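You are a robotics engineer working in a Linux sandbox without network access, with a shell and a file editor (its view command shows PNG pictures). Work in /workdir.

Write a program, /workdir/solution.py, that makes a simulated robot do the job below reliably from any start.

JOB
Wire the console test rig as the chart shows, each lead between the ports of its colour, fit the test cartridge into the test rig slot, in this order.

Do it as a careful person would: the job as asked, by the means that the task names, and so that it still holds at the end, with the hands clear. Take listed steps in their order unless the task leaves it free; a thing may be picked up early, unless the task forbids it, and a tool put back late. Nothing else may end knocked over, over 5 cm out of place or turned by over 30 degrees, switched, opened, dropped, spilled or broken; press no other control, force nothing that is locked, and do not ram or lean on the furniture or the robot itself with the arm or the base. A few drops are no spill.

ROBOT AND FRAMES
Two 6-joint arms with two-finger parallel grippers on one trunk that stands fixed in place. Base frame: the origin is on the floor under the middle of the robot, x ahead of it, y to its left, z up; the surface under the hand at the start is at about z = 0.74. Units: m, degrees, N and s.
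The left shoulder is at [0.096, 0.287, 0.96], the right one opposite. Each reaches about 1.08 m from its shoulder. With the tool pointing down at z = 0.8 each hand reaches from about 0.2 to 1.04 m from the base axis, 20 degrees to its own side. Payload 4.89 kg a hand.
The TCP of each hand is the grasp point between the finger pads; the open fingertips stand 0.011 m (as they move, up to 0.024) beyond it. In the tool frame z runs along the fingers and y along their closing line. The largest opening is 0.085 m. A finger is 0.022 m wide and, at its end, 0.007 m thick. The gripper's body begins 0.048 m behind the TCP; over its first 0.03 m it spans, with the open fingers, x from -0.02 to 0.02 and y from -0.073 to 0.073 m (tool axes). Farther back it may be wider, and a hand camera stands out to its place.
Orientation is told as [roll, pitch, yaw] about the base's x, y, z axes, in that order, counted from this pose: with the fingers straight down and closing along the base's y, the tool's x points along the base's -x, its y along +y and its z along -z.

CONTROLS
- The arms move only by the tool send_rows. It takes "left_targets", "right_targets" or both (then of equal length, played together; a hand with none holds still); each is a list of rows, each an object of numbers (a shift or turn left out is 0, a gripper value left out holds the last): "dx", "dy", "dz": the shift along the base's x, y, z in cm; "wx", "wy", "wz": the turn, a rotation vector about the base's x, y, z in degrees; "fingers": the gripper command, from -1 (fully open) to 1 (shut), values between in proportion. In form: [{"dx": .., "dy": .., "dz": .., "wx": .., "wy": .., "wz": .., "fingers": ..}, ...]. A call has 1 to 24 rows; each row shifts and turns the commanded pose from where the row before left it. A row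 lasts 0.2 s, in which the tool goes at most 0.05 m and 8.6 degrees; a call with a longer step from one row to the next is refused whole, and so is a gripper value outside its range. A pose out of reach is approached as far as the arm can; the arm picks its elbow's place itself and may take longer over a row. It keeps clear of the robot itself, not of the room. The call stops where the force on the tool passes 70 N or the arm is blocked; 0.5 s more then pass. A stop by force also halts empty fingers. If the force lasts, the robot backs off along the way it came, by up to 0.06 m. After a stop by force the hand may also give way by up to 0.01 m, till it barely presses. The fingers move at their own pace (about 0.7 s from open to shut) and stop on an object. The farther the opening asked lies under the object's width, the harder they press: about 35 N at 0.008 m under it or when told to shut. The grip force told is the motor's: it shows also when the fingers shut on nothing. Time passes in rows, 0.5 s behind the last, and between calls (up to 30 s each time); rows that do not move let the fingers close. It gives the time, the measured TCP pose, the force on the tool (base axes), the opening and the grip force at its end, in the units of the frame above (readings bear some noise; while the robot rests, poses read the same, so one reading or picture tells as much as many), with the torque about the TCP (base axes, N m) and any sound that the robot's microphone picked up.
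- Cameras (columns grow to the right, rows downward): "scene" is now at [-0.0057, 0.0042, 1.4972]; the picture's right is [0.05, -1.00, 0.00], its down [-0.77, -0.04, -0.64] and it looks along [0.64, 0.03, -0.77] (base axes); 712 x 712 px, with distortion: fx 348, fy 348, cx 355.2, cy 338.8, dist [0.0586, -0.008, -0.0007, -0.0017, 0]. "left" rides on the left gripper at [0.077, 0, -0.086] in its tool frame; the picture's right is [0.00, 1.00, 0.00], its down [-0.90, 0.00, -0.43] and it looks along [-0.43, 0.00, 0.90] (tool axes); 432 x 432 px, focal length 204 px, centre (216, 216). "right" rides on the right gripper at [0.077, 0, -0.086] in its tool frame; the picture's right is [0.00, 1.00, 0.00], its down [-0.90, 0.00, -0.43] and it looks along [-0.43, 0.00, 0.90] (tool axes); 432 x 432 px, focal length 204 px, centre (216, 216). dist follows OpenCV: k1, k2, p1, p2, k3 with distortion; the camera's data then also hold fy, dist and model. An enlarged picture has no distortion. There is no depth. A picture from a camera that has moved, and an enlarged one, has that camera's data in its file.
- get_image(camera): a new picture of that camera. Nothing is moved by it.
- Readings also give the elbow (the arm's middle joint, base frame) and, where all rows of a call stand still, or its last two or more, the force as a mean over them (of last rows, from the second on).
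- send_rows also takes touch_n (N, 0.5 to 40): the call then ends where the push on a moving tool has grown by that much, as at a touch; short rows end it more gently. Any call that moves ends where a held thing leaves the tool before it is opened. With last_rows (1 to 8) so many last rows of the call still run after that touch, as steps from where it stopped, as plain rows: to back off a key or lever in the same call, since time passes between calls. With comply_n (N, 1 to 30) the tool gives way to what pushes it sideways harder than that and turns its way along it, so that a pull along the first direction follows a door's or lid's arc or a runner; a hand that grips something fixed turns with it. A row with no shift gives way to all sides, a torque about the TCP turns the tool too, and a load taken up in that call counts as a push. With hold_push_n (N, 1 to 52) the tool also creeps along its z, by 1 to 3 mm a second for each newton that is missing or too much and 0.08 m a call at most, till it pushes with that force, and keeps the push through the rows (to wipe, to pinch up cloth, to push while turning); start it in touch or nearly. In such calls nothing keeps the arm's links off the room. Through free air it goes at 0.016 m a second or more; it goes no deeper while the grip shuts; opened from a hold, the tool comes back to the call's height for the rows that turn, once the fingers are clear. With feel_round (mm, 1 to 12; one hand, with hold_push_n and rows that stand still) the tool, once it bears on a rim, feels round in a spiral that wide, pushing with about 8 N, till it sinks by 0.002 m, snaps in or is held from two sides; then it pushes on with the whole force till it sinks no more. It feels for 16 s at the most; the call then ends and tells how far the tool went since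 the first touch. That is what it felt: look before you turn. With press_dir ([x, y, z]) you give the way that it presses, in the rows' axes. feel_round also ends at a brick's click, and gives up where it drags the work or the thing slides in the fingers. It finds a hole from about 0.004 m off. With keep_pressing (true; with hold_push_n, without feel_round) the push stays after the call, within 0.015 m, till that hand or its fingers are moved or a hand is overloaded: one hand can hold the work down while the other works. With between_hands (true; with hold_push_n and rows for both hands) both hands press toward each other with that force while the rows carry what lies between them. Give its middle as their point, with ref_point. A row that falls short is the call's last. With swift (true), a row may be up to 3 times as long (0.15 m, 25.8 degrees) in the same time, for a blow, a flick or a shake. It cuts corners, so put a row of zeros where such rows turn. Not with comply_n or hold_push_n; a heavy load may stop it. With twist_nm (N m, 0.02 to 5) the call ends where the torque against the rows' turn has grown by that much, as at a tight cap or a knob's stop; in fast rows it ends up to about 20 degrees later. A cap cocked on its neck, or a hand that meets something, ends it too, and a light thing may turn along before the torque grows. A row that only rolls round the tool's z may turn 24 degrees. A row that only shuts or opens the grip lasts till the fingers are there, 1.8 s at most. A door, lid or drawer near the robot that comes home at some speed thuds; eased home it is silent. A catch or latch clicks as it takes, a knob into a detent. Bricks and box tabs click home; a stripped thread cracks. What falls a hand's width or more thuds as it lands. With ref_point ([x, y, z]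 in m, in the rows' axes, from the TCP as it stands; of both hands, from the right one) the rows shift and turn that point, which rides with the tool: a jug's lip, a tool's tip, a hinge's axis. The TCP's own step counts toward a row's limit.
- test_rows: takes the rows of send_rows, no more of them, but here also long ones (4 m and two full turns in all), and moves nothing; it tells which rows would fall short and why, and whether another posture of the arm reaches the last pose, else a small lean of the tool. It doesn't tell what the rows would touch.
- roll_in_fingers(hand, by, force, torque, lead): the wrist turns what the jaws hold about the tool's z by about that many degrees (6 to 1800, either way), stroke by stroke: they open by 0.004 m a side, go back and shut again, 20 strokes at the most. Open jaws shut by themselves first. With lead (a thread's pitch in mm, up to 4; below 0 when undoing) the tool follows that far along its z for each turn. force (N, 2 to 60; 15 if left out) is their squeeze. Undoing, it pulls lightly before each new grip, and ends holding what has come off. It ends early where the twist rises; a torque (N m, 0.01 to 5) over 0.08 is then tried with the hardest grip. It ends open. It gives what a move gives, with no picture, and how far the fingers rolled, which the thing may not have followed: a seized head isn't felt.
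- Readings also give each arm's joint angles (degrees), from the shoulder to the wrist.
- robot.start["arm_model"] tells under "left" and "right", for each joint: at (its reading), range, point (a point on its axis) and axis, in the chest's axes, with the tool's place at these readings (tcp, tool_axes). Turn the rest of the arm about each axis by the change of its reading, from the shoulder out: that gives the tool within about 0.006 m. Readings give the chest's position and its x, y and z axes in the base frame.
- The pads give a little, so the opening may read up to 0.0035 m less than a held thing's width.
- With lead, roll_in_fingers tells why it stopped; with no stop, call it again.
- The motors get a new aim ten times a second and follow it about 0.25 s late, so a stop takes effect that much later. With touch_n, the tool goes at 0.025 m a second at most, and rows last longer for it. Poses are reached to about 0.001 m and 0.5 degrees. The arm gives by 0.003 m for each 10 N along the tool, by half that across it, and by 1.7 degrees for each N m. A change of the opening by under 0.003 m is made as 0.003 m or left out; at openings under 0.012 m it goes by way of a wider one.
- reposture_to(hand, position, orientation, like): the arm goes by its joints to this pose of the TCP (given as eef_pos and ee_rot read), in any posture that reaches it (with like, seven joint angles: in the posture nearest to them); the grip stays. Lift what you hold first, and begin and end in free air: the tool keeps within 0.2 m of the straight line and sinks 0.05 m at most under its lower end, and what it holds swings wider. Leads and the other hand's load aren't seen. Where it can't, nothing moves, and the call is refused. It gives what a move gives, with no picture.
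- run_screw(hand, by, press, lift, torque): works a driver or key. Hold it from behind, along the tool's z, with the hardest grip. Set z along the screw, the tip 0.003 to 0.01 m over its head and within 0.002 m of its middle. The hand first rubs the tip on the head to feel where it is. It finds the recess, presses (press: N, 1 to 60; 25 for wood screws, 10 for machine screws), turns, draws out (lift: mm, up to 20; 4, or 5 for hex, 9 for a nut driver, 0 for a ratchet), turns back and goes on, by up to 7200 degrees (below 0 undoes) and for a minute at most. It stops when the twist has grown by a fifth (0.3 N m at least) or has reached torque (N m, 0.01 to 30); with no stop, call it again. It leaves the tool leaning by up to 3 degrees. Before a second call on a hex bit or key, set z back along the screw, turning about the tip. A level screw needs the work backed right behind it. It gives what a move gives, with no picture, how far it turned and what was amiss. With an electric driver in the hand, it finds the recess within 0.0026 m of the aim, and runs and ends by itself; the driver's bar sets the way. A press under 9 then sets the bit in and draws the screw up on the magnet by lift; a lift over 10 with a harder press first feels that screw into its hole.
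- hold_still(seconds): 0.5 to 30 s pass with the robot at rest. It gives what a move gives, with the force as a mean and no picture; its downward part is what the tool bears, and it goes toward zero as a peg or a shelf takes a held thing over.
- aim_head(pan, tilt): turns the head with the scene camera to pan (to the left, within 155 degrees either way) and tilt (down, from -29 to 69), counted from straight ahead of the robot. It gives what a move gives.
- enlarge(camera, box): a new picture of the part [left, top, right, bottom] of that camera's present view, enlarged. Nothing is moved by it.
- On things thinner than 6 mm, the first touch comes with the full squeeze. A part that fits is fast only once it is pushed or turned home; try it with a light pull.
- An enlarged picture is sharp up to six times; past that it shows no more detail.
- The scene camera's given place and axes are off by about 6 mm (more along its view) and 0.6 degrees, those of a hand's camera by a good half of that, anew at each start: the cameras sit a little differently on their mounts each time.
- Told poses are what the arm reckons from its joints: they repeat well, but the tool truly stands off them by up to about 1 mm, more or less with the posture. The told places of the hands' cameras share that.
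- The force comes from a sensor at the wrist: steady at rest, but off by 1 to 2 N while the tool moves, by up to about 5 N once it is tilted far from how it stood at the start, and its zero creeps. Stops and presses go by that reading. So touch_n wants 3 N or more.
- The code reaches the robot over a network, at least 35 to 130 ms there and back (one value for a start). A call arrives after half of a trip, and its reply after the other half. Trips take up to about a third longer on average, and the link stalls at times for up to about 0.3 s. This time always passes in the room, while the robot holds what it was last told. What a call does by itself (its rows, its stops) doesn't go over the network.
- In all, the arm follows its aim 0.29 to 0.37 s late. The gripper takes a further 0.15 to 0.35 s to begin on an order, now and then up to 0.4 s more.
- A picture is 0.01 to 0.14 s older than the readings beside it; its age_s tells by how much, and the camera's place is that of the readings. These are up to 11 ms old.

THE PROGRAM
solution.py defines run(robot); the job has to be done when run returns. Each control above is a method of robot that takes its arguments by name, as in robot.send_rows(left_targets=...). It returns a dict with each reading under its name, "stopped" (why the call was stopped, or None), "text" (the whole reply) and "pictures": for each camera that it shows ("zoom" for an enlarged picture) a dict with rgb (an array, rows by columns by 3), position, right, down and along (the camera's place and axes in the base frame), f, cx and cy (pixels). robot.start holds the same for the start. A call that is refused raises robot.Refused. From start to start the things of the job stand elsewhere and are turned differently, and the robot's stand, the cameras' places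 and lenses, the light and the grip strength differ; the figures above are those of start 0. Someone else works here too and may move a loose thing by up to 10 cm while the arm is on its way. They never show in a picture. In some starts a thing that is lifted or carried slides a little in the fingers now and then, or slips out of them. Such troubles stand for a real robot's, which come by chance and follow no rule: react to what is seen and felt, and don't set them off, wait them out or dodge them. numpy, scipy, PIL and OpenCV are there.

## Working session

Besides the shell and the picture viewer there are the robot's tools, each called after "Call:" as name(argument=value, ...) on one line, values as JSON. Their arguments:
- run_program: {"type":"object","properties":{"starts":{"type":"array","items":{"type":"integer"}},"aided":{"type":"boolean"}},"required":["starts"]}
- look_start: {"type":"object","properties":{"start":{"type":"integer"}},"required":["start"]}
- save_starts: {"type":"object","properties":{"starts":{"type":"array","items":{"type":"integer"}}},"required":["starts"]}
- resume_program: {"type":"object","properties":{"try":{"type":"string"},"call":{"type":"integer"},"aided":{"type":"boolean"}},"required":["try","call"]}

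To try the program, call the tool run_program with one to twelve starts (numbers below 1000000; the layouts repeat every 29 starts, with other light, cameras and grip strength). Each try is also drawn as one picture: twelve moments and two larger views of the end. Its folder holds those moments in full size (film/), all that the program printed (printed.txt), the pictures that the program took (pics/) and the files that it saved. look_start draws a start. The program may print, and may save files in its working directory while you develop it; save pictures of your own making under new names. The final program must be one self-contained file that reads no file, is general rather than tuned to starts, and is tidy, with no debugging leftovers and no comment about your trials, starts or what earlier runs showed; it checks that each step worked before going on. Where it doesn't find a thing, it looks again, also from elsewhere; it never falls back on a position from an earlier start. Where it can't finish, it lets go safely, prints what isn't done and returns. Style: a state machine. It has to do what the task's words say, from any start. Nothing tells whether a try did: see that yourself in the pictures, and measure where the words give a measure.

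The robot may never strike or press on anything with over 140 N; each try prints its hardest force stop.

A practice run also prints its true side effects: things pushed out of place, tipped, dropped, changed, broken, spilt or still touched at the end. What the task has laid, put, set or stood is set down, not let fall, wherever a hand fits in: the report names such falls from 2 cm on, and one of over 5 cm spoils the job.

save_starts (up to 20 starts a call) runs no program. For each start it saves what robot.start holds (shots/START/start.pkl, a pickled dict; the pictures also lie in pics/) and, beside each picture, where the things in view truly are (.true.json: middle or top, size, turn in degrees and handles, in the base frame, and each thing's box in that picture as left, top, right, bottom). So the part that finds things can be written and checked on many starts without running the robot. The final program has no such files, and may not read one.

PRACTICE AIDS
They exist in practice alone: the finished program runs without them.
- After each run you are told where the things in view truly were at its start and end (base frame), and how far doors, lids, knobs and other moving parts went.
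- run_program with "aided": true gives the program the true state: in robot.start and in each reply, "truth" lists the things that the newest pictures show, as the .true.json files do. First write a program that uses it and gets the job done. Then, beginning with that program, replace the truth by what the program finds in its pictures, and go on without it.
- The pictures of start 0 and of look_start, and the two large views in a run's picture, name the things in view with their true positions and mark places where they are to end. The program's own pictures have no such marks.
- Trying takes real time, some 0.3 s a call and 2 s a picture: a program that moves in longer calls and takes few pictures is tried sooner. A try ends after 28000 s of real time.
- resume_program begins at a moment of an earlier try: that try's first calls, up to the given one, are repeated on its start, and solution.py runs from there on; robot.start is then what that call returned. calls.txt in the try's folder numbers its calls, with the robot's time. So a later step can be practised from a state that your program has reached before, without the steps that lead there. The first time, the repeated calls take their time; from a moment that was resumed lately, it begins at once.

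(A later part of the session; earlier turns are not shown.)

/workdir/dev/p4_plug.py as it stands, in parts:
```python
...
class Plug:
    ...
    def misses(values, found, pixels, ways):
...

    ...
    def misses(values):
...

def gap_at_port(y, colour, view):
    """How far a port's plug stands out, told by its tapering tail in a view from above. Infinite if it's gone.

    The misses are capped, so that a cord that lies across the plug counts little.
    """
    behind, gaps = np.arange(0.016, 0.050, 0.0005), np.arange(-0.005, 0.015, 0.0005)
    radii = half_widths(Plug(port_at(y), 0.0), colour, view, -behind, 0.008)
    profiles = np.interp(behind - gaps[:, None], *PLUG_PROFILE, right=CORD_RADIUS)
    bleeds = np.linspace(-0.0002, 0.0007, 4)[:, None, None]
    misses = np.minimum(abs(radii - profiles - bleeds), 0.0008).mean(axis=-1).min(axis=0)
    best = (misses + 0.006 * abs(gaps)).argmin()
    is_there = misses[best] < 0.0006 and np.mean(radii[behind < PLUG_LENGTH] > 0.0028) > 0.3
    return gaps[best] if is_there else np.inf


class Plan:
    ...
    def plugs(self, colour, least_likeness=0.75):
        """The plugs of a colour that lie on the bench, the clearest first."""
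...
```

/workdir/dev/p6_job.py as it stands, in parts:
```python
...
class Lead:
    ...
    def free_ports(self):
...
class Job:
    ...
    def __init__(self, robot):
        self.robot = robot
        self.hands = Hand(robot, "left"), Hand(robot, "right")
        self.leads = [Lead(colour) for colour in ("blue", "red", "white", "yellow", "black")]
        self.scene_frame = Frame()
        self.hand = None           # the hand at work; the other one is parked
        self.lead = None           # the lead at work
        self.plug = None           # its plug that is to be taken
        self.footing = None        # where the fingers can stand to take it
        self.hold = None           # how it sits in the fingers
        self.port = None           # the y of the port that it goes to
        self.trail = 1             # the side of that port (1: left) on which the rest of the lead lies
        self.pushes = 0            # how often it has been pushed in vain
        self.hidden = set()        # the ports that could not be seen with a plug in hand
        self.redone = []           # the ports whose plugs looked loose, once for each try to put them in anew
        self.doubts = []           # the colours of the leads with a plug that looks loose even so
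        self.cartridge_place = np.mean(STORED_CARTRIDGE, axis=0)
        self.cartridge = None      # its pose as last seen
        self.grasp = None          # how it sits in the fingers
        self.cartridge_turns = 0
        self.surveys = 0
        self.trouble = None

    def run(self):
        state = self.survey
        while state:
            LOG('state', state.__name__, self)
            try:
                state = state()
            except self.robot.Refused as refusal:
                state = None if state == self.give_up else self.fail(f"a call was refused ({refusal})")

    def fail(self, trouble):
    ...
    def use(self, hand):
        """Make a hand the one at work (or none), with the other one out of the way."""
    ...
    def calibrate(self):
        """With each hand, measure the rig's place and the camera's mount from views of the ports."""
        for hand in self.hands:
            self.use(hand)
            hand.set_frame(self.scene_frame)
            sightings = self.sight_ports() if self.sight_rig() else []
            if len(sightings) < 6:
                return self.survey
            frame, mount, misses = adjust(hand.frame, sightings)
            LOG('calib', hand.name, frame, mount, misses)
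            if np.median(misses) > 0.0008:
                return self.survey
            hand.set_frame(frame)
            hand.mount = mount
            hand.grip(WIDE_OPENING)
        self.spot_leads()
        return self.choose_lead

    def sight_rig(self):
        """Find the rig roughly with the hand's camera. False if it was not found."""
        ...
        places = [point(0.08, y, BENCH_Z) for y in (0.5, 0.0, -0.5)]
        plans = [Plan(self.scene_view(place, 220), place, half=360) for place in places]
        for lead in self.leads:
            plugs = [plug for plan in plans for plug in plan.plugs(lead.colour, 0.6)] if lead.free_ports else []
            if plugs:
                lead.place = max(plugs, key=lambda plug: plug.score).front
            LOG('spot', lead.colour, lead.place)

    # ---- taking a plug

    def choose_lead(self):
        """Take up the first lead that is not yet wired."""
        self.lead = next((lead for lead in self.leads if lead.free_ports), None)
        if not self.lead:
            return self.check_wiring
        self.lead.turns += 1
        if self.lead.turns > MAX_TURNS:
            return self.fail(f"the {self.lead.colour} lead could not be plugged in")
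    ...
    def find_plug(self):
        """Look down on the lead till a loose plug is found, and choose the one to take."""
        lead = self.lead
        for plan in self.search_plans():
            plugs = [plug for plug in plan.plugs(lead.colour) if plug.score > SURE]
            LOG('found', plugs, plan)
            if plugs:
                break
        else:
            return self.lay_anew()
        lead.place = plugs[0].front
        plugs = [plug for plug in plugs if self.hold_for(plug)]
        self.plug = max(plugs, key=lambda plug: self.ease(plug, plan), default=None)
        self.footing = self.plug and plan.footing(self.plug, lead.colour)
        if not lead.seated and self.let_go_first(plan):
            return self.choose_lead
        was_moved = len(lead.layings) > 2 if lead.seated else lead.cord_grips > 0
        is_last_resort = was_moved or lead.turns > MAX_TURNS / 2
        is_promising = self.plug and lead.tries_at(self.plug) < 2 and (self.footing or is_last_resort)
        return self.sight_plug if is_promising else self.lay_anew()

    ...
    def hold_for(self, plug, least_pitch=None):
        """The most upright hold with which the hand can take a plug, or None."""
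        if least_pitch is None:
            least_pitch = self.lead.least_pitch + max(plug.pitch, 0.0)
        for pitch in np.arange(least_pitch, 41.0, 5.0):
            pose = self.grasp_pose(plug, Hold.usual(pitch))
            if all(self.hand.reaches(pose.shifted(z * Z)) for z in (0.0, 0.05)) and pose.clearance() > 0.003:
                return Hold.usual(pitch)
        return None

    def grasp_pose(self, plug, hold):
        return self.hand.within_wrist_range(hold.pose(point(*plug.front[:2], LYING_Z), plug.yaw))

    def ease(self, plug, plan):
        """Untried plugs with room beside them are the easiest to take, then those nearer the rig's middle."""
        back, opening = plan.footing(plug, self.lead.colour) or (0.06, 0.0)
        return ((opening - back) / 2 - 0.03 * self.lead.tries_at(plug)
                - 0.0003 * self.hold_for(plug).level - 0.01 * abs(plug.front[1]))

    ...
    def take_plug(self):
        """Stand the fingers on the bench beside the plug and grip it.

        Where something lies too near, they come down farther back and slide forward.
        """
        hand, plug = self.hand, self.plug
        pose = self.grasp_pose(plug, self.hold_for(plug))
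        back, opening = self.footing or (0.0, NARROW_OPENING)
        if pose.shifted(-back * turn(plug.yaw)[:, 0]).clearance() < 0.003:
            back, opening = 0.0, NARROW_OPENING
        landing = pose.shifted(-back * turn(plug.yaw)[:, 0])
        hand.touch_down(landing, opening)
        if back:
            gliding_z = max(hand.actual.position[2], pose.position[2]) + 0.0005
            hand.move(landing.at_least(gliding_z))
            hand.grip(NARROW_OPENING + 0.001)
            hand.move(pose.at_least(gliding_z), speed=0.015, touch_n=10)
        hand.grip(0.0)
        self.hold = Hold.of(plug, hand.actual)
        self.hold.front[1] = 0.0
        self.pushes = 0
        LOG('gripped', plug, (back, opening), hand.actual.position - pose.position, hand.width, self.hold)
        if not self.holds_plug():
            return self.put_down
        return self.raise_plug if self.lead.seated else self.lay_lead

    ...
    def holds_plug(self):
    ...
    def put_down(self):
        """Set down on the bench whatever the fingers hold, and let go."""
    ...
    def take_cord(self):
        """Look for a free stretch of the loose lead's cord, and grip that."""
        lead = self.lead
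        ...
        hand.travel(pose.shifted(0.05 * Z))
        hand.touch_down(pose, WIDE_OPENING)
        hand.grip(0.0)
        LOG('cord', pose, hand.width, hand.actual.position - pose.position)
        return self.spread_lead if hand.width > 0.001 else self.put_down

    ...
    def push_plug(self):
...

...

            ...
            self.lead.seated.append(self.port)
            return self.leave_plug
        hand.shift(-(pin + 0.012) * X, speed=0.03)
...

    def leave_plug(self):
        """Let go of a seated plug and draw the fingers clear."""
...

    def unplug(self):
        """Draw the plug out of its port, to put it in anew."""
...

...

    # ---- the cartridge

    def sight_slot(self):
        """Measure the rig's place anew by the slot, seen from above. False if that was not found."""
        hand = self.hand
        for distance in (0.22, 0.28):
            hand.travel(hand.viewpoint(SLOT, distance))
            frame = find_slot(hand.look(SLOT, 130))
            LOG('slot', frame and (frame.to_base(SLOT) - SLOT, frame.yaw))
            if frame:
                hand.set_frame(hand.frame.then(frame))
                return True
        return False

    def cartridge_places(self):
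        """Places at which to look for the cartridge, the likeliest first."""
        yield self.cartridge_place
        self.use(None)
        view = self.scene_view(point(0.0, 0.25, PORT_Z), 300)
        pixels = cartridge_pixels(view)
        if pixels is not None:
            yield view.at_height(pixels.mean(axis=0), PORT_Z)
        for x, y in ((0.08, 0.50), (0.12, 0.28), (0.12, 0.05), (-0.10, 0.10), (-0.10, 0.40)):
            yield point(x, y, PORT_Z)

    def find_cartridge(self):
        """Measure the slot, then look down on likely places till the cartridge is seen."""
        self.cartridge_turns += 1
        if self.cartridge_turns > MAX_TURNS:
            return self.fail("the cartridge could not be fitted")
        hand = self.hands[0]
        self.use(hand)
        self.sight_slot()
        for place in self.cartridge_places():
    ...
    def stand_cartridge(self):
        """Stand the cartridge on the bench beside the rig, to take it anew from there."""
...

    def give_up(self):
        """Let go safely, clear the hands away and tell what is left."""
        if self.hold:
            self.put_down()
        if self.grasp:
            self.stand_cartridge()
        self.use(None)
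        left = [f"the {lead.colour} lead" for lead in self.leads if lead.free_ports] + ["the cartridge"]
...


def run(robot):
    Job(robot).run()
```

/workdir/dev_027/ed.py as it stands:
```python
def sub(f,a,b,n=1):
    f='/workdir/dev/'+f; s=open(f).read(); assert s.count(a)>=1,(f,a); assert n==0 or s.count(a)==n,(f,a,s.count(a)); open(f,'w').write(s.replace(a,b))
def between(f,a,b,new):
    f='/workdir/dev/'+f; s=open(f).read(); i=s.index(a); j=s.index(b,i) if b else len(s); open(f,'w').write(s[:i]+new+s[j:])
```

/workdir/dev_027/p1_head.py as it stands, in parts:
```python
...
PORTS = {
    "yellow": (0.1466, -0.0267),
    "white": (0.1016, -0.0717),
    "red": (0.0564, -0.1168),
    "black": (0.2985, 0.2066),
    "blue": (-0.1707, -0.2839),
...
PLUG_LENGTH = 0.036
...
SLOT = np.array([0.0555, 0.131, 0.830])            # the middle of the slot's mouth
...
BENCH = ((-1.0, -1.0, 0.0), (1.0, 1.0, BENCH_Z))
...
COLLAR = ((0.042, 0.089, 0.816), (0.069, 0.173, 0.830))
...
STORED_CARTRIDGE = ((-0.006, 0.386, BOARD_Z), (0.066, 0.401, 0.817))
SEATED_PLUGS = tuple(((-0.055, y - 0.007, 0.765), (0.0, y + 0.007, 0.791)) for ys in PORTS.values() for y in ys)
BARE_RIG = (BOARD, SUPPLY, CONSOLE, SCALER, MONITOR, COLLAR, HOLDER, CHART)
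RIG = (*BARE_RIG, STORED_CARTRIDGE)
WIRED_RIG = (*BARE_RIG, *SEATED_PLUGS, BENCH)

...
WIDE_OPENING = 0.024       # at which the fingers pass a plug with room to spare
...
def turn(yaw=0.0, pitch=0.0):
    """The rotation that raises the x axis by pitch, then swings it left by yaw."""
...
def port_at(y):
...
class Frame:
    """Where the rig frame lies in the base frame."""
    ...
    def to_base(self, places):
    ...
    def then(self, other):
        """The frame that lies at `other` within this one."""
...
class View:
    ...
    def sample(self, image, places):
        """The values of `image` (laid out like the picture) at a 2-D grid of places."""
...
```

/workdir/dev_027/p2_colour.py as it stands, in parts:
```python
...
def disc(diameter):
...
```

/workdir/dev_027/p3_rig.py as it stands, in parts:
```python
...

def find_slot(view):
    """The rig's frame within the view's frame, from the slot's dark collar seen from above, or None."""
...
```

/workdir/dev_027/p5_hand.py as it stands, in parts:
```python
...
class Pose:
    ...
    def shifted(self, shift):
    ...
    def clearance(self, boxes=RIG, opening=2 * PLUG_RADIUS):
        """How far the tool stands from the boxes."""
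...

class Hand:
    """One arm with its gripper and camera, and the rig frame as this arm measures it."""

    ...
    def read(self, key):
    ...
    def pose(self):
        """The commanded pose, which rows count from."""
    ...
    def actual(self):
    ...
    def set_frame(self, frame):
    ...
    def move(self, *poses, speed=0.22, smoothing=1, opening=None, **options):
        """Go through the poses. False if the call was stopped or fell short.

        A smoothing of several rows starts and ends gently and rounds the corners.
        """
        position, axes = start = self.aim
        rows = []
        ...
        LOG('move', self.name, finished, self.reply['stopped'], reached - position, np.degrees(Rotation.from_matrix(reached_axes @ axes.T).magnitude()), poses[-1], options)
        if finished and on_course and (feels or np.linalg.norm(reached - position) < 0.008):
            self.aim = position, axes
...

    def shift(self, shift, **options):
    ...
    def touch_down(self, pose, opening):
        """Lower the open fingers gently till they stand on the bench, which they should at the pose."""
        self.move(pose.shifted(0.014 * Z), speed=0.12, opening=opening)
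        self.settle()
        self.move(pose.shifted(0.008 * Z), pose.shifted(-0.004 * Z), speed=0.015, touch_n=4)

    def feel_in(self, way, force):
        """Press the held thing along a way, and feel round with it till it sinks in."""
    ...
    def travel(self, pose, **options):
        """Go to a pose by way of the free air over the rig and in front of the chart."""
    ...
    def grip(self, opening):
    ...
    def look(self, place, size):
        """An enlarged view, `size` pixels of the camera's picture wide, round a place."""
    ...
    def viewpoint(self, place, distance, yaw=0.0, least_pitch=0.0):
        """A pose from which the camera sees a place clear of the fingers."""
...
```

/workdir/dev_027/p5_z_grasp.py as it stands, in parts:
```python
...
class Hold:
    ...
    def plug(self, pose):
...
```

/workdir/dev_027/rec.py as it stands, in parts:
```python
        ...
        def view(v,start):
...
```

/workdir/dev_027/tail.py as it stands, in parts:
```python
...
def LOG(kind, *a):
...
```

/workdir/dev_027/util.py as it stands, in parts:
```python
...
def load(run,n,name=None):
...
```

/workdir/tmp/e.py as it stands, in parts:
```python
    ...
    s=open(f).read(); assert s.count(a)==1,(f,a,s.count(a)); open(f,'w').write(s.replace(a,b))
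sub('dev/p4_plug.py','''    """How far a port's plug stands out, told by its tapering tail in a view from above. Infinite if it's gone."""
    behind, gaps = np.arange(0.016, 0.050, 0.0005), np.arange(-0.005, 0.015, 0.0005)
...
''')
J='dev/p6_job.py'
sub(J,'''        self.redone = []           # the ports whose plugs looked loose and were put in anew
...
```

View /workdir/tmp/a.png

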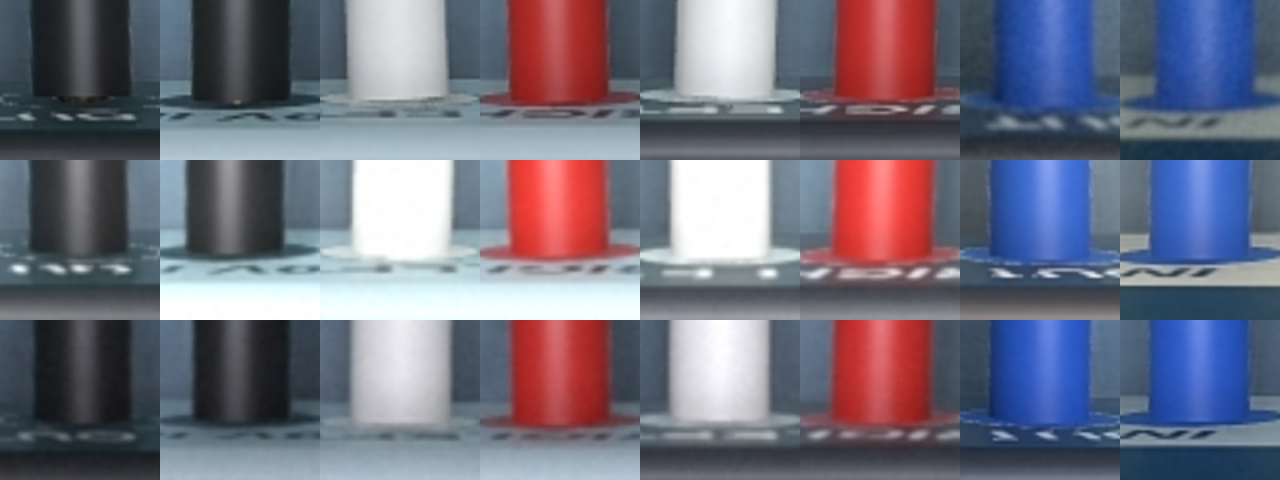

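```bash
cd /workdir && sed -i 's/gold=v.sample(v.colours\[.yellow.\],g)\[25:,30:70\].sum()\*.04/c=crop.astype(float)[35:,35:65]; gold=np.clip((c[...,1]-c[...,2]-3)\/20,0,1).__mul__(c[...,0]>c[...,1]).sum()*.04/' dev/wtest6.py && sed -i 's/^N=.*/N=[r for r in R if np.isfinite(r[5]) and r[5]<0.004]/; s/r\[1\]!=.yellow./r[1] in ("black","blue","white","red")/' dev/wtest6.py && python3 dev/wtest6.py
```

```text
yellow 172 [44.23 55.52 56.64 62.45 63.85]
white 173 [ 0.   11.93 16.1  25.57 30.5 ]
red 169 [ 1.12  6.5   8.48 11.39 12.58]
black 176 [0.   0.29 0.61 2.37 6.48]
blue 158 [0.   0.   0.14 0.77 0.84]
027_start431/pics/295_zoom.png ('white', -0.0717, np.float64(30.502000000000002)) 0.0004999999999999952
020_start92/pics/303_zoom.png ('white', -0.0717, np.float64(27.462)) 0.0009999999999999948
022_start309/pics/292_zoom.png ('white', -0.0717, np.float64(24.830000000000002)) 0.0009999999999999948
027_start431/pics/293_zoom.png ('white', 0.1016, np.float64(23.778)) 0.0009999999999999948
020_start92/pics/301_zoom.png ('white', 0.1016, np.float64(23.154)) 0.0009999999999999948
021_start212/pics/365_zoom.png ('white', -0.0717, np.float64(20.44)) 0.0009999999999999948
020_start58/pics/340_zoom.png ('white', -0.0717, np.float64(17.746)) 0.0009999999999999948
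021_start212/pics/363_zoom.png ('white', 0.1016, np.float64(17.496000000000002)) 0.0004999999999999952
027_start419/pics/292_zoom.png ('white', -0.0717, np.float64(16.982000000000003)) 0.0009999999999999948
020_start58/pics/338_zoom.png ('white', 0.1016, np.float64(15.518)) 0.0004999999999999952
027_start419/pics/290_zoom.png ('white', 0.1016, np.float64(15.504000000000003)) 0.0009999999999999948
033_start607/pics/312_zoom.png ('white', -0.0717, np.float64(14.358000000000002)) 0.0014999999999999944
```

View /workdir/tmp/a.png

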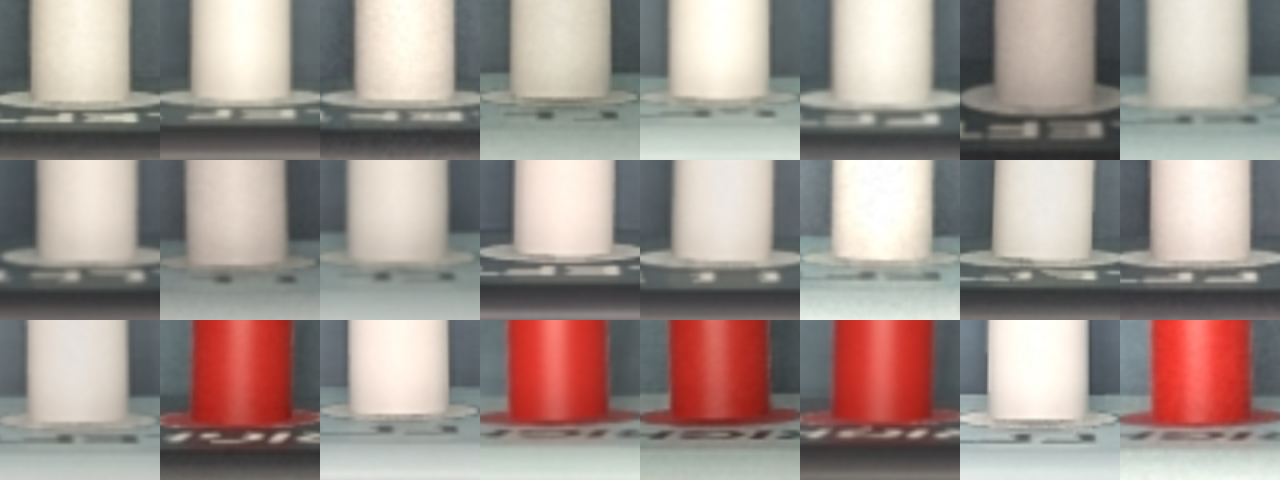

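```bash
cd /workdir && sed -i 's/r\[1\] in ("black","blue","white","red")/r[1] in ("black","blue")/' dev/wtest6.py && python3 dev/wtest6.py | tail -12; ls runs/029_start475 | head; cat dev/ends.py
```

```text
033_start583/pics/353_zoom.png ('black', 0.2066, np.float64(6.482)) 0.001999999999999994
027_start431/pics/291_zoom.png ('black', 0.2066, np.float64(2.494)) 0.0009999999999999948
027_start431/pics/291_zoom.png ('black', 0.2985, np.float64(2.3320000000000003)) 0.0004999999999999952
020_start92/pics/298_zoom.png ('black', 0.2066, np.float64(1.37)) -4.336808689942018e-18
020_start92/pics/298_zoom.png ('black', 0.2985, np.float64(1.3139999999999998)) 0.0004999999999999952
022_start309/pics/288_zoom.png ('black', 0.2066, np.float64(1.128)) 0.0004999999999999952
028_start445/pics/287_zoom.png ('black', 0.2066, np.float64(0.856)) 0.0009999999999999948
033_start602/pics/370_zoom.png ('blue', -0.1707, np.float64(0.8420000000000001)) 0.0009999999999999948
020_start92/pics/305_zoom.png ('blue', -0.1707, np.float64(0.7859999999999999)) -4.336808689942018e-18
028_start453/pics/321_zoom.png ('blue', -0.2839, np.float64(0.762)) 0.0004999999999999952
022_start302/pics/295_zoom.png ('blue', -0.2839, np.float64(0.74)) 0.003999999999999992
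022_start309/pics/288_zoom.png ('black', 0.2985, np.float64(0.6340000000000001)) 0.0004999999999999952
calls.txt
film
film.png
pics
printed.txt
solution.py
import sys,glob,cv2,numpy as np
run=sys.argv[1]
ims=[]
for d in sorted(glob.glob(f'runs/{run}_start*')):
    f=sorted(glob.glob(d+'/film/*.png'))[-1]
    im=cv2.imread(f)
    z=sorted(glob.glob(d+'/pics/*zoom.png'))
    print(d,im.shape,z[-1],cv2.imread(z[-1]).shape)
    a=cv2.resize(cv2.imread(z[-1]),(400,400))
    cv2.putText(a,d.split('start')[1],(5,20),0,.7,(0,0,255),2)
    ims.append(a)
while len(ims)%4: ims.append(np.zeros_like(ims[0]))
cv2.imwrite('tmp/a.png',np.vstack([np.hstack(ims[i:i+4]) for i in range(0,len(ims),4)]))
```

View /workdir/tmp/a.png

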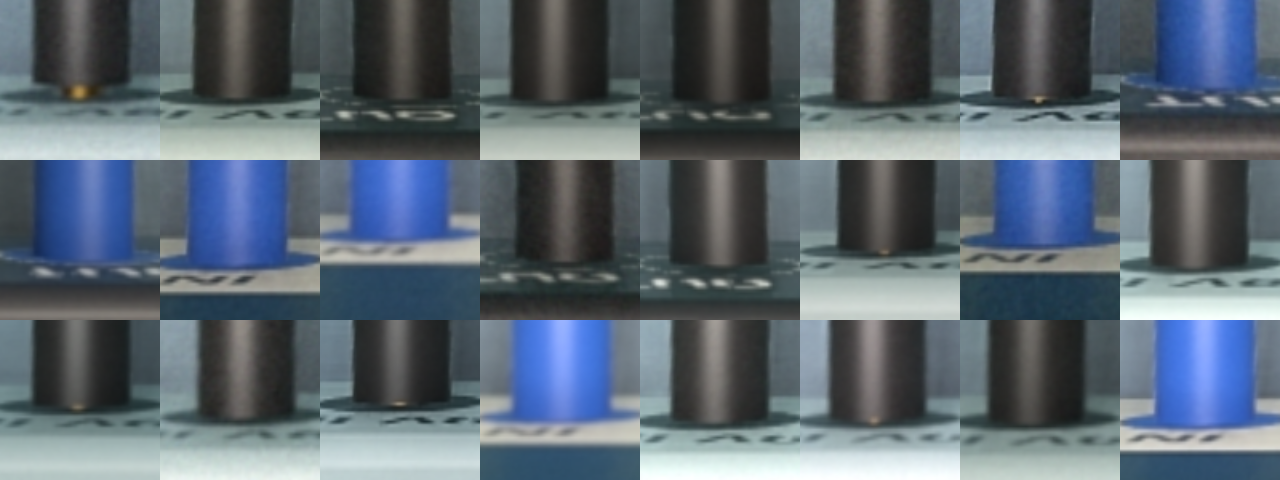

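```bash
cd /workdir && head -c 600 runs/033_start581/calls.txt; echo; sed -n 360,372p runs/033_start581/calls.txt | cut -c1-260; python3 - <<'E'
import pickle,re,glob,numpy as np
_,T=pickle.load(open('/workdir/runs/033_start581/out.pkl','rb'))
for n,name,t in T:
    if n in (325,329,335): print(n,name,t[:900],'\n')
rows=[]
for d in sorted(glob.glob('/workdir/runs/0[123]*/out.pkl')):
    if int(d.split('/')[-2][:3])<17: continue
    _,T=pickle.load(open(d,'rb'))
    for n,name,t in T:
        if name!='send_rows': continue
        for h in ('left','right'):
            m=re.search(h+r'_force: \[([^\]]*)\]',t)
            if m:
                f=np.linalg.norm([float(x) for x in m.group(1).split(',')])
                if f>21: rows.append((round(f,1),d.split('/')[-2],n,h,'snap' in t,(re.search(r'stopped[^\n]*',t) or [''])[0][:70]))
print(len(rows))
for r in sorted(rows,reverse=True)[:30]: print(r)
E
```

```text
1 2.1 s send_rows
2 5.2 s send_rows
3 5.2 s get_image
4 5.3 s enlarge
5 9.7 s send_rows
6 9.8 s enlarge
7 11.9 s send_rows
8 12.0 s enlarge
9 14.5 s send_rows
10 14.5 s enlarge
11 18.2 s send_rows
12 18.3 s enlarge
13 21.0 s send_rows
14 21.1 s enlarge
15 23.7 s send_rows
16 27.7 s send_rows
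17 32.1 s send_rows
18 32.1 s enlarge
19 34.3 s send_rows
20 34.4 s enlarge
21 36.8 s send_rows
22 36.9 s enlarge
23 40.5 s send_rows
24 40.5 s enlarge
25 43.2 s send_rows
26 43.2 s enlarge
27 45.7 s send_rows
28 49.8 s send_rows
29 49.9 s get_image
30 49.9 s enlarge
31 50.2 s get_image
32 50.3 s enlarge
3
360 596.2 s send_rows
361 597.5 s send_rows
362 598.8 s send_rows
363 600.3 s send_rows
364 602.1 s send_rows
365 602.2 s enlarge
366 604.4 s send_rows
367 605.2 s send_rows
368 606.5 s send_rows
369 607.8 s send_rows
370 609.3 s send_rows
371 610.9 s send_rows
372 611.0 s enlarge
325 send_rows time_s: 541.2
left_eef_pos: [0.5299, -0.2906, 0.7958]
left_ee_rot: [-1.8, -26.1, 30.7]
left_force: [0.1, -7.7, 26.8]
left_ft_torque: [-0.09, -0.6, -0.14]
left_gripper_width: 0.0261
left_grip_force: 5.6
left_joint angles: [54.6, 62.0, 0.0, 51.1, 117.4, 115.8, 83.9]
left_elbow: [0.272, 0.1098, 1.1589]
right_eef_pos: [0.4186, -0.5497, 1.121]
right_ee_rot: [-0.1, 0.0, 0.2]
right_force: [0.1, -0.8, -0.4]
right_ft_torque: [0.12, 0.02, 0.01]
right_gripper_width: 0.0242
right_grip_force: 0.0
right_joint angles: [-40.4, -18.5, 0.0, 108.5, 90.2, 90.1, -40.6]
right_elbow: [-0.0379, -0.328, 1.363]
left joints allow a turn about the tool's z of: [250.0, -90.0]
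chest position: [-0.0004, 0.0002, 0.9601]
chest axes: [[1.0, 0.0, 0.0005], [0.0, 1.0, -0.0001], [-0.0005, 0.0001, 1.0]]
head pan, tilt: [-1.6, 59.1] 

329 send_rows time_s: 547.9
left_eef_pos: [0.4834, -0.4517, 0.8022]
left_ee_rot: [0.0, -24.9, -60.9]
left_force: [9.7, 21.9, -15.8]
left_ft_torque: [0.36, -0.05, 0.2]
left_gripper_width: 0.0027
left_grip_force: 38.9
left_joint angles: [55.6, 69.1, 0.0, 40.6, 134.5, 87.8, -4.8]
left_elbow: [0.2781, 0.0879, 1.1119]
right_eef_pos: [0.4195, -0.5497, 1.1206]
right_ee_rot: [-0.1, 0.0, 0.2]
right_force: [-0.1, -0.4, 0.4]
right_ft_torque: [0.06, -0.02, 0.01]
right_gripper_width: 0.0238
right_grip_force: 0.1
right_joint angles: [-40.4, -18.5, 0.0, 108.5, 90.2, 90.1, -40.6]
right_elbow: [-0.0379, -0.328, 1.363]
left joints allow a turn about the tool's z of: [170.0, -180.0]
chest position: [0.0003, 0.0003, 0.9601]
chest axes: [[1.0, 0.0, -0.0004], [0.0, 1.0, -0.0002], [0.0004, 0.0002, 1.0]]
head pan, tilt: [-1.6, 59.1] 

335 send_rows time_s: 562.3
left_eef_pos: [0.4174, 0.547, 1.1192]
left_ee_rot: [0.0, 0.6, 0.2]
left_force: [0.4, -0.6, -0.1]
left_ft_torque: [0.08, 0.07, 0.0]
left_gripper_width: 0.0238
left_grip_force: 0.0
left_joint angles: [-39.9, -18.5, 0.0, 108.6, 89.7, 90.4, -39.7]
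left_elbow: [-0.039, 0.3281, 1.3629]
right_eef_pos: [0.5325, -0.4616, 0.9128]
right_ee_rot: [-0.2, 0.2, -1.1]
right_force: [-1.1, -1.3, 3.8]
right_ft_torque: [0.13, 0.0, 0.02]
right_gripper_width: 0.0238
right_grip_force: 0.1
right_joint angles: [-21.3, 5.0, 0.0, 120.6, 125.5, 90.3, -20.2]
right_elbow: [0.0971, -0.4269, 1.383]
right joints allow a turn about the tool's z of: [190.0, -150.0]
chest position: [-0.0, 0.0001, 0.9601]
chest axes: [[1.0, 0.0, 0.0], [0.0, 1.0, 0.0], [0.0, 0.0, 1.0]]
head pan, tilt: [-1.6, 59.1]
stops so far: 1, the hardest at 70 N
stopped in row 8 (right hand): the force on the tool passed its limit at 70 N ( 

18
(np.float64(28.7), '033_start581', 329, 'left', False, '')
(np.float64(27.9), '033_start581', 325, 'left', False, '')
(np.float64(25.5), '033_start581', 326, 'left', False, '')
(np.float64(24.2), '033_start581', 394, 'right', False, '')
(np.float64(24.0), '018_start16', 322, 'left', True, '')
(np.float64(23.0), '033_start581', 401, 'right', False, '')
(np.float64(22.6), '017_start24', 275, 'left', True, '')
(np.float64(22.4), '020_start97', 283, 'left', True, '')
(np.float64(22.3), '019_start19', 279, 'left', True, '')
(np.float64(22.2), '017_start8', 304, 'left', True, '')
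(np.float64(21.9), '023_start303', 286, 'left', True, '')
(np.float64(21.7), '019_start25', 269, 'right', True, '')
(np.float64(21.7), '018_start7', 312, 'left', True, '')
(np.float64(21.6), '020_start92', 283, 'left', True, '')
(np.float64(21.6), '020_start58', 321, 'left', True, '')
(np.float64(21.5), '033_start581', 380, 'right', False, '')
(np.float64(21.5), '019_start12', 273, 'left', True, '')
(np.float64(21.1), '033_start581', 387, 'right', False, '')
```

```bash
cd /workdir && python3 - <<'E'
import pickle,re,glob,numpy as np
rows=[]
for d in sorted(glob.glob('/workdir/runs/0[123]*/out.pkl')):
    if int(d.split('/')[-2][:3])<17 or '581' in d: continue
    _,T=pickle.load(open(d,'rb'))
    L=[l for l in open(d[:-7]+'log.txt') if ' == ' in l]
    for n,name,t in T:
        if name!='send_rows' or 'snap' in t: continue
        for h in ('left','right'):
            m=re.search(h+r'_force: \[([^\]]*)\]',t)
            if m:
                f=np.linalg.norm([float(x) for x in m.group(1).split(',')])
                if f>9: rows.append((round(float(f),1),d.split('/')[-2],n,[l.split()[3] for l in L if int(l.split()[0])<n][-1],(re.search(r'stopped[^\n]*',t) or [''])[0][:90]))
print(len(rows))
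for r in sorted(rows,reverse=True)[:25]: print(r)
E
```

```text
0
```

```bash
cd /workdir && mkdir -p dev_033 && cp dev/p*.py dev_033/ && python3 - <<'E'
exec(open('dev/ed.py').read())
# --- A: the body has to reach the port
sub('p4_plug.py','''def gap_at_port(y, colour, view):''','''def reaches_port(y, view):
    """Whether a view from above shows a plug's body against the board, right in front of a port."""
    across = np.outer((-0.010, -0.003, 0.003, 0.010), Y)
    strips = view.sample(view.rgb, port_at(y) - np.arange(0.003, 0.013, 0.001)[:, None, None] * X + across)
    body, board = strips[:, 1:3].mean(axis=1), strips[:, ::3].mean(axis=1)
    return np.median(np.linalg.norm(body - board, axis=1) / np.linalg.norm(body + board, axis=1)) > 0.1


def gap_at_port(y, colour, view):''')
sub('p4_plug.py','''    is_there = misses[best] < 0.0006 and np.mean(radii[behind < PLUG_LENGTH] > 0.0028) > 0.3
    return gaps[best] if is_there else np.inf''','''    return gaps[best] if misses[best] < 0.0006 and reaches_port(y, view) else np.inf''')
# --- B: seated plugs are obstacles
sub('p1_head.py','''SEATED_PLUGS = tuple(((-0.055, y - 0.007, 0.765), (0.0, y + 0.007, 0.791)) for ys in PORTS.values() for y in ys)''',
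'''SEATED_PLUGS = {y: ((-0.055, y - 0.007, 0.765), (0.0, y + 0.007, 0.791)) for ys in PORTS.values() for y in ys}''')
sub('p1_head.py','*SEATED_PLUGS, BENCH)','*SEATED_PLUGS.values(), BENCH)')
sub('p6_job.py','''for z in (0.0, 0.05)) and pose.clearance() > 0.003:''','''for z in (0.0, 0.05)) and self.has_room(pose):''')
sub('p6_job.py','''    def grasp_pose(self, plug, hold):''','''    def has_room(self, pose):
        """Whether the gripper stands clear of the rig and of the seated plugs."""
        return pose.clearance((*RIG, *(SEATED_PLUGS[y] for lead in self.leads for y in lead.seated))) > 0.003

    def grasp_pose(self, plug, hold):''')
sub('p6_job.py','''        if pose.shifted(-back * turn(plug.yaw)[:, 0]).clearance() < 0.003:''','''        if not self.has_room(pose.shifted(-back * turn(plug.yaw)[:, 0])):''')
sub('p6_job.py','''then those nearer the rig's middle."""''','''then those nearer a free port."""''')
sub('p6_job.py','''- 0.01 * abs(plug.front[1]))''','''- 0.01 * abs(plug.front[1] - self.lead.free_ports[0]))''')
# --- C: a failed grip lets go where it is
sub('p5_hand.py','''        """Lower the open fingers gently till they stand on the bench, which they should at the pose."""''',
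'''        """Lower the open fingers gently till they stand on the bench at the pose. False if they end too high."""''')
sub('p5_hand.py','''pose.shifted(-0.004 * Z), speed=0.015, touch_n=4)
''','''pose.shifted(-0.004 * Z), speed=0.015, touch_n=4)
        return self.actual.position[2] < pose.position[2] + 0.008
''')
sub('p6_job.py','''        hand.touch_down(landing, opening)
''','''        if not hand.touch_down(landing, opening):
            return self.let_go
''')
sub('p6_job.py','''        if not self.holds_plug():
            return self.put_down
        return self.raise_plug''','''        if not self.holds_plug():
            return self.let_go
        return self.raise_plug''')
sub('p6_job.py','''        hand.touch_down(pose, WIDE_OPENING)
''','''        if not hand.touch_down(pose, WIDE_OPENING):
            return self.let_go
''')
sub('p6_job.py','''if hand.width > 0.001 else self.put_down''','''if hand.width > 0.001 else self.let_go''')
between('p6_job.py','    def leave_plug(self):','    def unplug(self):','')
sub('p6_job.py','self.leave_plug','self.let_go',0)
sub('p6_job.py','''        hand.grip(WIDE_OPENING)
        hand.shift(0.06 * Z, speed=0.1)
        self.hold = None
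        return self.choose_lead
''','''        return self.let_go()

    def let_go(self):
        """Open the fingers and draw them clear."""
        self.hand.grip(WIDE_OPENING)
        self.hand.shift(0.05 * Z - 0.01 * X, speed=0.08)
        self.hold = None
        return self.choose_lead
''')
sub('p6_job.py','let_go_first','give_way',0)
E
grep -n "let_go\|give_way\|put_down" dev/p6_job.py; cat dev/p5_z_grasp.py dev/p4_z_cartridge.py
```

```text
224:        if not lead.seated and self.give_way(plan):
245:    def give_way(self, plan):
307:            return self.let_go
319:            return self.let_go
332:    def put_down(self):
343:        return self.let_go()
345:    def let_go(self):
425:            return self.let_go
428:        return self.spread_lead if hand.width > 0.001 else self.let_go
442:        self.put_down()
473:            return self.put_down
475:        return self.sight_port if stands_out else self.put_down
492:        self.put_down()
519:            return self.let_go
523:        return self.check_hold if self.pushes < 3 else self.put_down
538:            return self.let_go
725:            self.put_down()

# ------------------------------------------------------------------ holding things

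@dataclass
class Hold:
    """How a plug sits in the fingers."""
    front: np.ndarray      # the middle of its front face, in the tool frame
    level: float           # the tool's pitch at which it is level

    @classmethod
    def of(cls, plug, pose):
        return cls((plug.front - pose.position) @ pose.axes, pose.pitch - plug.pitch)

    @classmethod
    def usual(cls, pitch):
        """The hold of a plug that lay flat while the fingers stood on the bench."""
        lean = np.radians(pitch)
        depth = FINGERTIP - (PLUG_RADIUS - FINGER_WIDTH / 2 * np.sin(lean)) / np.cos(lean)
        return cls(depth * Z + GRIP_BEHIND * tool_axes(0.0, pitch)[0], pitch)

    def plug(self, pose):
        return Plug(pose.carries(self.front), pose.yaw, pose.pitch - self.level)

    def pose(self, front, yaw=0.0, nose_up=0.0):
        return pose_with(self.front, front, yaw, self.level + nose_up)


@dataclass
class Grasp:
    """A way to take the cartridge, and to stand it on one of its narrow sides."""
    pose: Pose
    width: float           # of the cartridge between the fingers
    foot: np.ndarray       # the middle of that side, in the tool frame
    level: float           # the tool's pitch at which that side is down
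    slot_yaw: float        # the tool's yaw at which the cartridge goes into the slot; None if it can't

    @property
    def opening(self):
        return min(self.width + 0.014, MAX_OPENING)

    def standing(self, place, yaw):
        return pose_with(self.foot, place, yaw, self.level)


def ways_to_turn(cartridge):
    """Ways to take the cartridge and bring it nearer to upright, the best first.

    Each is the tool's yaw, its pitch at taking and at standing, the cartridge's axis between
    the fingers, and the axis that is to point up, with its sign.
    """
    ways = []
    for (closing, upward), side, sign in product(((0, 2), (1, 2), (0, 1), (2, 1)), (1, -1), (1, -1)):
        across = side * cartridge.axes[:, closing]
        if abs(across[2]) > 0.35:
            continue
        yaw = np.degrees(np.arctan2(-across[0], across[1]))
        ahead, _, up = sign * cartridge.axes[:, upward] @ turn(yaw)
        lean = np.degrees(np.arctan2(-ahead, up))
        if abs(lean) < 3:
            lean = 0.0
        turns_left = 1 if upward == 1 else 2 if sign < 0 and cartridge.label_seen else 0
        for level in range(-50, 51, 5):
            if abs(lean + level) <= 55:
                fits_slot = cartridge.label_seen and (closing, turns_left, level) == (0, 0, 0)
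                cost = (turns_left, not fits_slot, max(abs(level), abs(lean + level)) + abs(yaw) / 90)
                slot_yaw = -90.0 * side if fits_slot else None
                ways.append((cost, (yaw, lean + level, level, closing, upward, sign, slot_yaw)))
    return [way for _, way in sorted(ways, key=lambda entry: entry[0])]


def grasps(cartridge, hand):
    """The grasps that the hand can make clear of the rig and the bench, the best first."""
    for yaw, pitch, level, closing, upward, sign, slot_yaw in ways_to_turn(cartridge):
        along = tool_axes(yaw, pitch)[:, 2]
        width = CARTRIDGE_SIZE[closing]
        entry = cartridge.middle - along / abs(2 * along @ cartridge.axes / CARTRIDGE_SIZE).max()
        foot = cartridge.middle - sign * cartridge.axes[:, upward] * CARTRIDGE_SIZE[upward] / 2
        for depth in np.arange(0.021, 0.003 if closing else 0.011, -0.002):
            pose = hand.within_wrist_range(pose_with(fingertip(width) * Z, entry + depth * along, yaw, pitch))
            grasp = Grasp(pose, width, (foot - pose.position) @ pose.axes * (1, 0, 1), level, slot_yaw)
            if not (hand.reaches(pose) and hand.reaches(pose.backed_off(0.05))):
                break
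            if min(pose.backed_off(back).clearance(WIRED_RIG, grasp.opening) for back in (0.0, 0.02, 0.04)) > 0.003:
                yield grasp
                break


# ------------------------------------------------------------------ finding the cartridge

CARTRIDGE_CORNERS = box_points((-CARTRIDGE_SIZE / 2, CARTRIDGE_SIZE / 2))
# Parts of the labelled face, in the cartridge's axes: the label, and the purple above and below it.
LABEL = ((-0.006, -0.024, 0.003), (-0.006, 0.024, 0.021))
ABOVE_LABEL = ((-0.006, -0.024, 0.027), (-0.006, 0.024, 0.028))
BELOW_LABEL = ((-0.006, -0.024, -0.012), (-0.006, 0.024, -0.004))


@dataclass
class Cartridge:
    """The cartridge's pose. Fitted in the slot, it has the axes of the rig."""
    middle: np.ndarray
    axes: np.ndarray
    label_seen: bool = False       # if not, it may be half turned about any of its axes

    def places(self, own_places):
        return self.middle + own_places @ self.axes.T

    def shows_in(self, view):
        inside = self.places(0.7 * box_points((-CARTRIDGE_SIZE / 2, CARTRIDGE_SIZE / 2), 7))
        return view.sample(view.colours["purple"], inside[None]).mean() > 0.3

    def label_contrast(self, view):
        """How clearly a view shows the label where it should be, up to 1."""
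        if unit(self.middle - view.position) @ self.axes[:, 0] < 0.2:
            return 0.0
        label, *round_it = (view.sample(view.colours["purple"], self.places(box_points(part, 12))[None]).mean()
                            for part in (LABEL, ABOVE_LABEL, BELOW_LABEL))
        return min(round_it) - label

    def turned_by_label(self, views):
        """The cartridge with its axes set by the label, if one of the views shows that."""
        turns = [Cartridge(self.middle, self.axes * (a, b, a * b), True) for a, b in product((1, -1), repeat=2)]
        contrasts = [max(map(cartridge.label_contrast, views)) for cartridge in turns]
        return turns[np.argmax(contrasts)] if max(contrasts) > 0.35 else self


def cartridge_pixels(view):
    """The pixels of the cartridge in a view, or None."""
    pixels = largest_patch(view.colours["purple"] > 0.5)
    return pixels if len(pixels) > 200 else None


def fit_cartridge(views):
    """Fit the cartridge's box to its silhouettes in two or more views. None if it doesn't fit."""
    angles = np.radians(np.arange(0, 360, 10))
    ways = np.array([np.cos(angles), np.sin(angles)])
    extents = [(cartridge_pixels(view) @ ways).max(axis=0) + 1.0 for view in views]
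    across = [np.eye(3) - np.outer(ray, ray)
              for ray in (view.ray(cartridge_pixels(view).mean(axis=0)) for view in views)]
    middle = np.linalg.lstsq(sum(across), sum(a @ view.position for a, view in zip(across, views)), rcond=None)[0]

    def misses(middle, axes):
        corners = middle + CARTRIDGE_CORNERS @ np.swapaxes(axes, -1, -2)
        return np.concatenate([((view.project(corners) @ ways).max(axis=-2) - extent)
                               * np.linalg.norm(middle - view.position) / view.f
                               for view, extent in zip(views, extents)], axis=-1)

    def errors(values):
        """A silhouette may well fall short of the box, where that is hidden or dark, but not go beyond it."""
        miss = misses(values[:3] / 30, Rotation.from_rotvec(values[3:]).as_matrix()) / 0.0005
        return np.where(miss > 0, np.sqrt(np.log1p(miss ** 2)), miss / (1 + miss ** 2) ** 0.25)

    turns = Rotation.from_euler("xyz", list(product(range(0, 180, 15), repeat=3)), degrees=True)
    likely = np.argsort((misses(middle, turns.as_matrix()) ** 2).sum(axis=1))[:24:3]
    best = min((least_squares(errors, np.r_[middle * 30, turns[i].as_rotvec()], max_nfev=40) for i in likely),
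               key=lambda fit: fit.cost)
    cartridge = Cartridge(best.x[:3] / 30, Rotation.from_rotvec(best.x[3:]).as_matrix())
    miss = misses(cartridge.middle, cartridge.axes)
    LOG('cartfit', len(views), (abs(miss) < 0.001).mean(), miss.min(), best.cost)
    return cartridge.turned_by_label(views) if (abs(miss) < 0.001).mean() > 0.6 and miss.min() > -0.002 else None
```

```bash
cd /workdir && python3 - <<'E'
exec(open('dev/ed.py').read())
sub('p5_hand.py','''class Hand:
    """One arm''','''class Bump(Exception):
    """A move that should have been free has met something."""


class Hand:
    """One arm''')
sub('p5_hand.py','''        """Go through the poses. False if the call was stopped or fell short.

        A smoothing of several rows starts and ends gently and rounds the corners.
''','''        """Go through the poses. False if the call was stopped or fell short.

        A smoothing of several rows starts and ends gently and rounds the corners.
        Unless the move feels for a touch, it raises Bump where it meets something.
''')
sub('p5_hand.py','''        if finished and on_course and (feels''','''        if not feels and ("force" in (self.reply["stopped"] or "") or np.linalg.norm(self.read("force")) > 15):
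            self.aim = reached, reached_axes
            raise Bump
        if finished and on_course and (feels''')
sub('p6_job.py','''        self.surveys = 0
''','''        self.surveys = 0
        self.bumps = 0
''')
sub('p6_job.py','''                state = state()
            except''','''                state = state()
            except Bump:
                state = None if state == self.give_up else self.back_off
            except''')
sub('p6_job.py','''    # ---- taking a plug
''','''    def sight_slot(self):
        """Measure the rig's place anew by the slot, seen from above. False if that was not found."""
        hand = self.hand
        for distance, leeway in ((0.22, 0.015), (0.30, 0.11), (0.25, 0.015)):
            hand.travel(hand.viewpoint(SLOT, distance))
            frame = find_slot(hand.look(SLOT, (0.12 + 2 * leeway) * hand.focal / distance), leeway)
            LOG('slot', leeway, frame and (frame.to_base(SLOT) - SLOT, frame.yaw))
            if frame:
                self.scene_frame = self.scene_frame.then(frame)
                for each in self.hands:
                    each.set_frame(each.frame.then(frame))
                if leeway < 0.02:
                    return True
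        return False

    def back_off(self):
        """The hand has met something: set down what it holds, and see whether the rig has shifted."""
        self.bumps += 1
        if self.bumps > 4 or not self.hand:
            return self.fail("the hand keeps running into something")
        self.empty_hand()
        return self.choose_lead if self.sight_slot() else self.survey

    def empty_hand(self):
        if self.hold:
            self.put_down()
        if self.grasp:
            self.stand_cartridge()

    # ---- taking a plug
''')
between('p6_job.py','''    # ---- the cartridge

    def sight_slot''','    def cartridge_places','''    # ---- the cartridge

''')
between('p6_job.py','    def give_up(self):','\n\ndef run(robot)','''    def give_up(self):
        """Tell what is left, let go safely and clear the hands away."""
        left = [f"the {lead.colour} lead" for lead in self.leads if lead.free_ports] + ["the cartridge"]
        print(f"Stopped, as {self.trouble}. Not done: {', '.join(left)}.")
        self.empty_hand()
        self.use(None)
''')
between('p3_rig.py','def find_slot(view):',None,'''def find_slot(view, leeway):
    """The rig's frame within the view's frame, from the slot's dark collar seen from above, or None.

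    The collar may lie off its place by the leeway; the larger that is, the rougher the result.
    """
    step, size = 0.00025, np.ptp(COLLAR, axis=0)[:2]
    back, left = (np.arange(-half, half, step) for half in size / 2 + leeway)
    plan = view.sample(np.ascontiguousarray(view.rgb[..., 0]), SLOT + left[:, None, None] * Y + back[:, None] * X)
    dark = cv2.threshold(plan, 0, 1, cv2.THRESH_BINARY_INV + cv2.THRESH_OTSU)[1]
    outlines, _ = cv2.findContours(cv2.morphologyEx(dark, cv2.MORPH_OPEN, disc(3)), cv2.RETR_LIST, cv2.CHAIN_APPROX_NONE)
    for outline in outlines:
        corners = cv2.boxPoints(cv2.minAreaRect(outline)) * step + (back[0], left[0])
        short, long = sorted(np.diff(corners[:3], axis=0), key=np.linalg.norm)
        LOG('collar', np.linalg.norm([short, long], axis=1))
        if abs(np.linalg.norm([short, long], axis=1) - size).max() < 0.0015 + 0.06 * leeway:
            yaw = -np.degrees(np.arctan(long[0] / long[1]))
            return Frame(SLOT + np.append(corners.mean(axis=0), 0.0) - turn(yaw) @ SLOT, yaw)
    return None
''')
E
sed -n '/def run(self)/,/def hand_for/p' dev/p6_job.py; grep -h " slot " runs/020*/log.txt | head -5; ls runs/020_start101/pics | sort -n | tail -24 | grep png | tr '\n' ' '
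```

```text
    def run(self):
        state = self.survey
        while state:
            LOG('state', state.__name__, self)
            try:
                state = state()
            except Bump:
                state = None if state == self.give_up else self.back_off
            except self.robot.Refused as refusal:
                state = None if state == self.give_up else self.fail(f"a call was refused ({refusal})")

    def fail(self, trouble):
        self.trouble = trouble
        return self.give_up

    def use(self, hand):
        """Make a hand the one at work (or none), with the other one out of the way."""
        if self.hand and self.hand is not hand:
            self.hand.park()
        self.hand = hand

    def hand_for(self, *poses):
262 457.8 slot (array([ 0.0009, -0.    ,  0.    ]), np.float64(0.0))
279 486.6 slot (array([0.0002, 0.0002, 0.    ]), np.float64(-0.0))
261 458.4 slot (array([0.0009, 0.0005, 0.    ]), np.float64(0.0))
259 473.3 slot (array([0.0001, 0.0006, 0.    ]), np.float64(0.0))
305 531.5 slot (array([0.0001, 0.    , 0.    ]), np.float64(-0.0))
279_zoom.png 281_zoom.png 291_zoom.png 293_zoom.png 295_zoom.png 298_zoom.png 302_zoom.png 304_zoom.png 306_zoom.png 308_zoom.png 310_zoom.png 324_zoom.png 
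```

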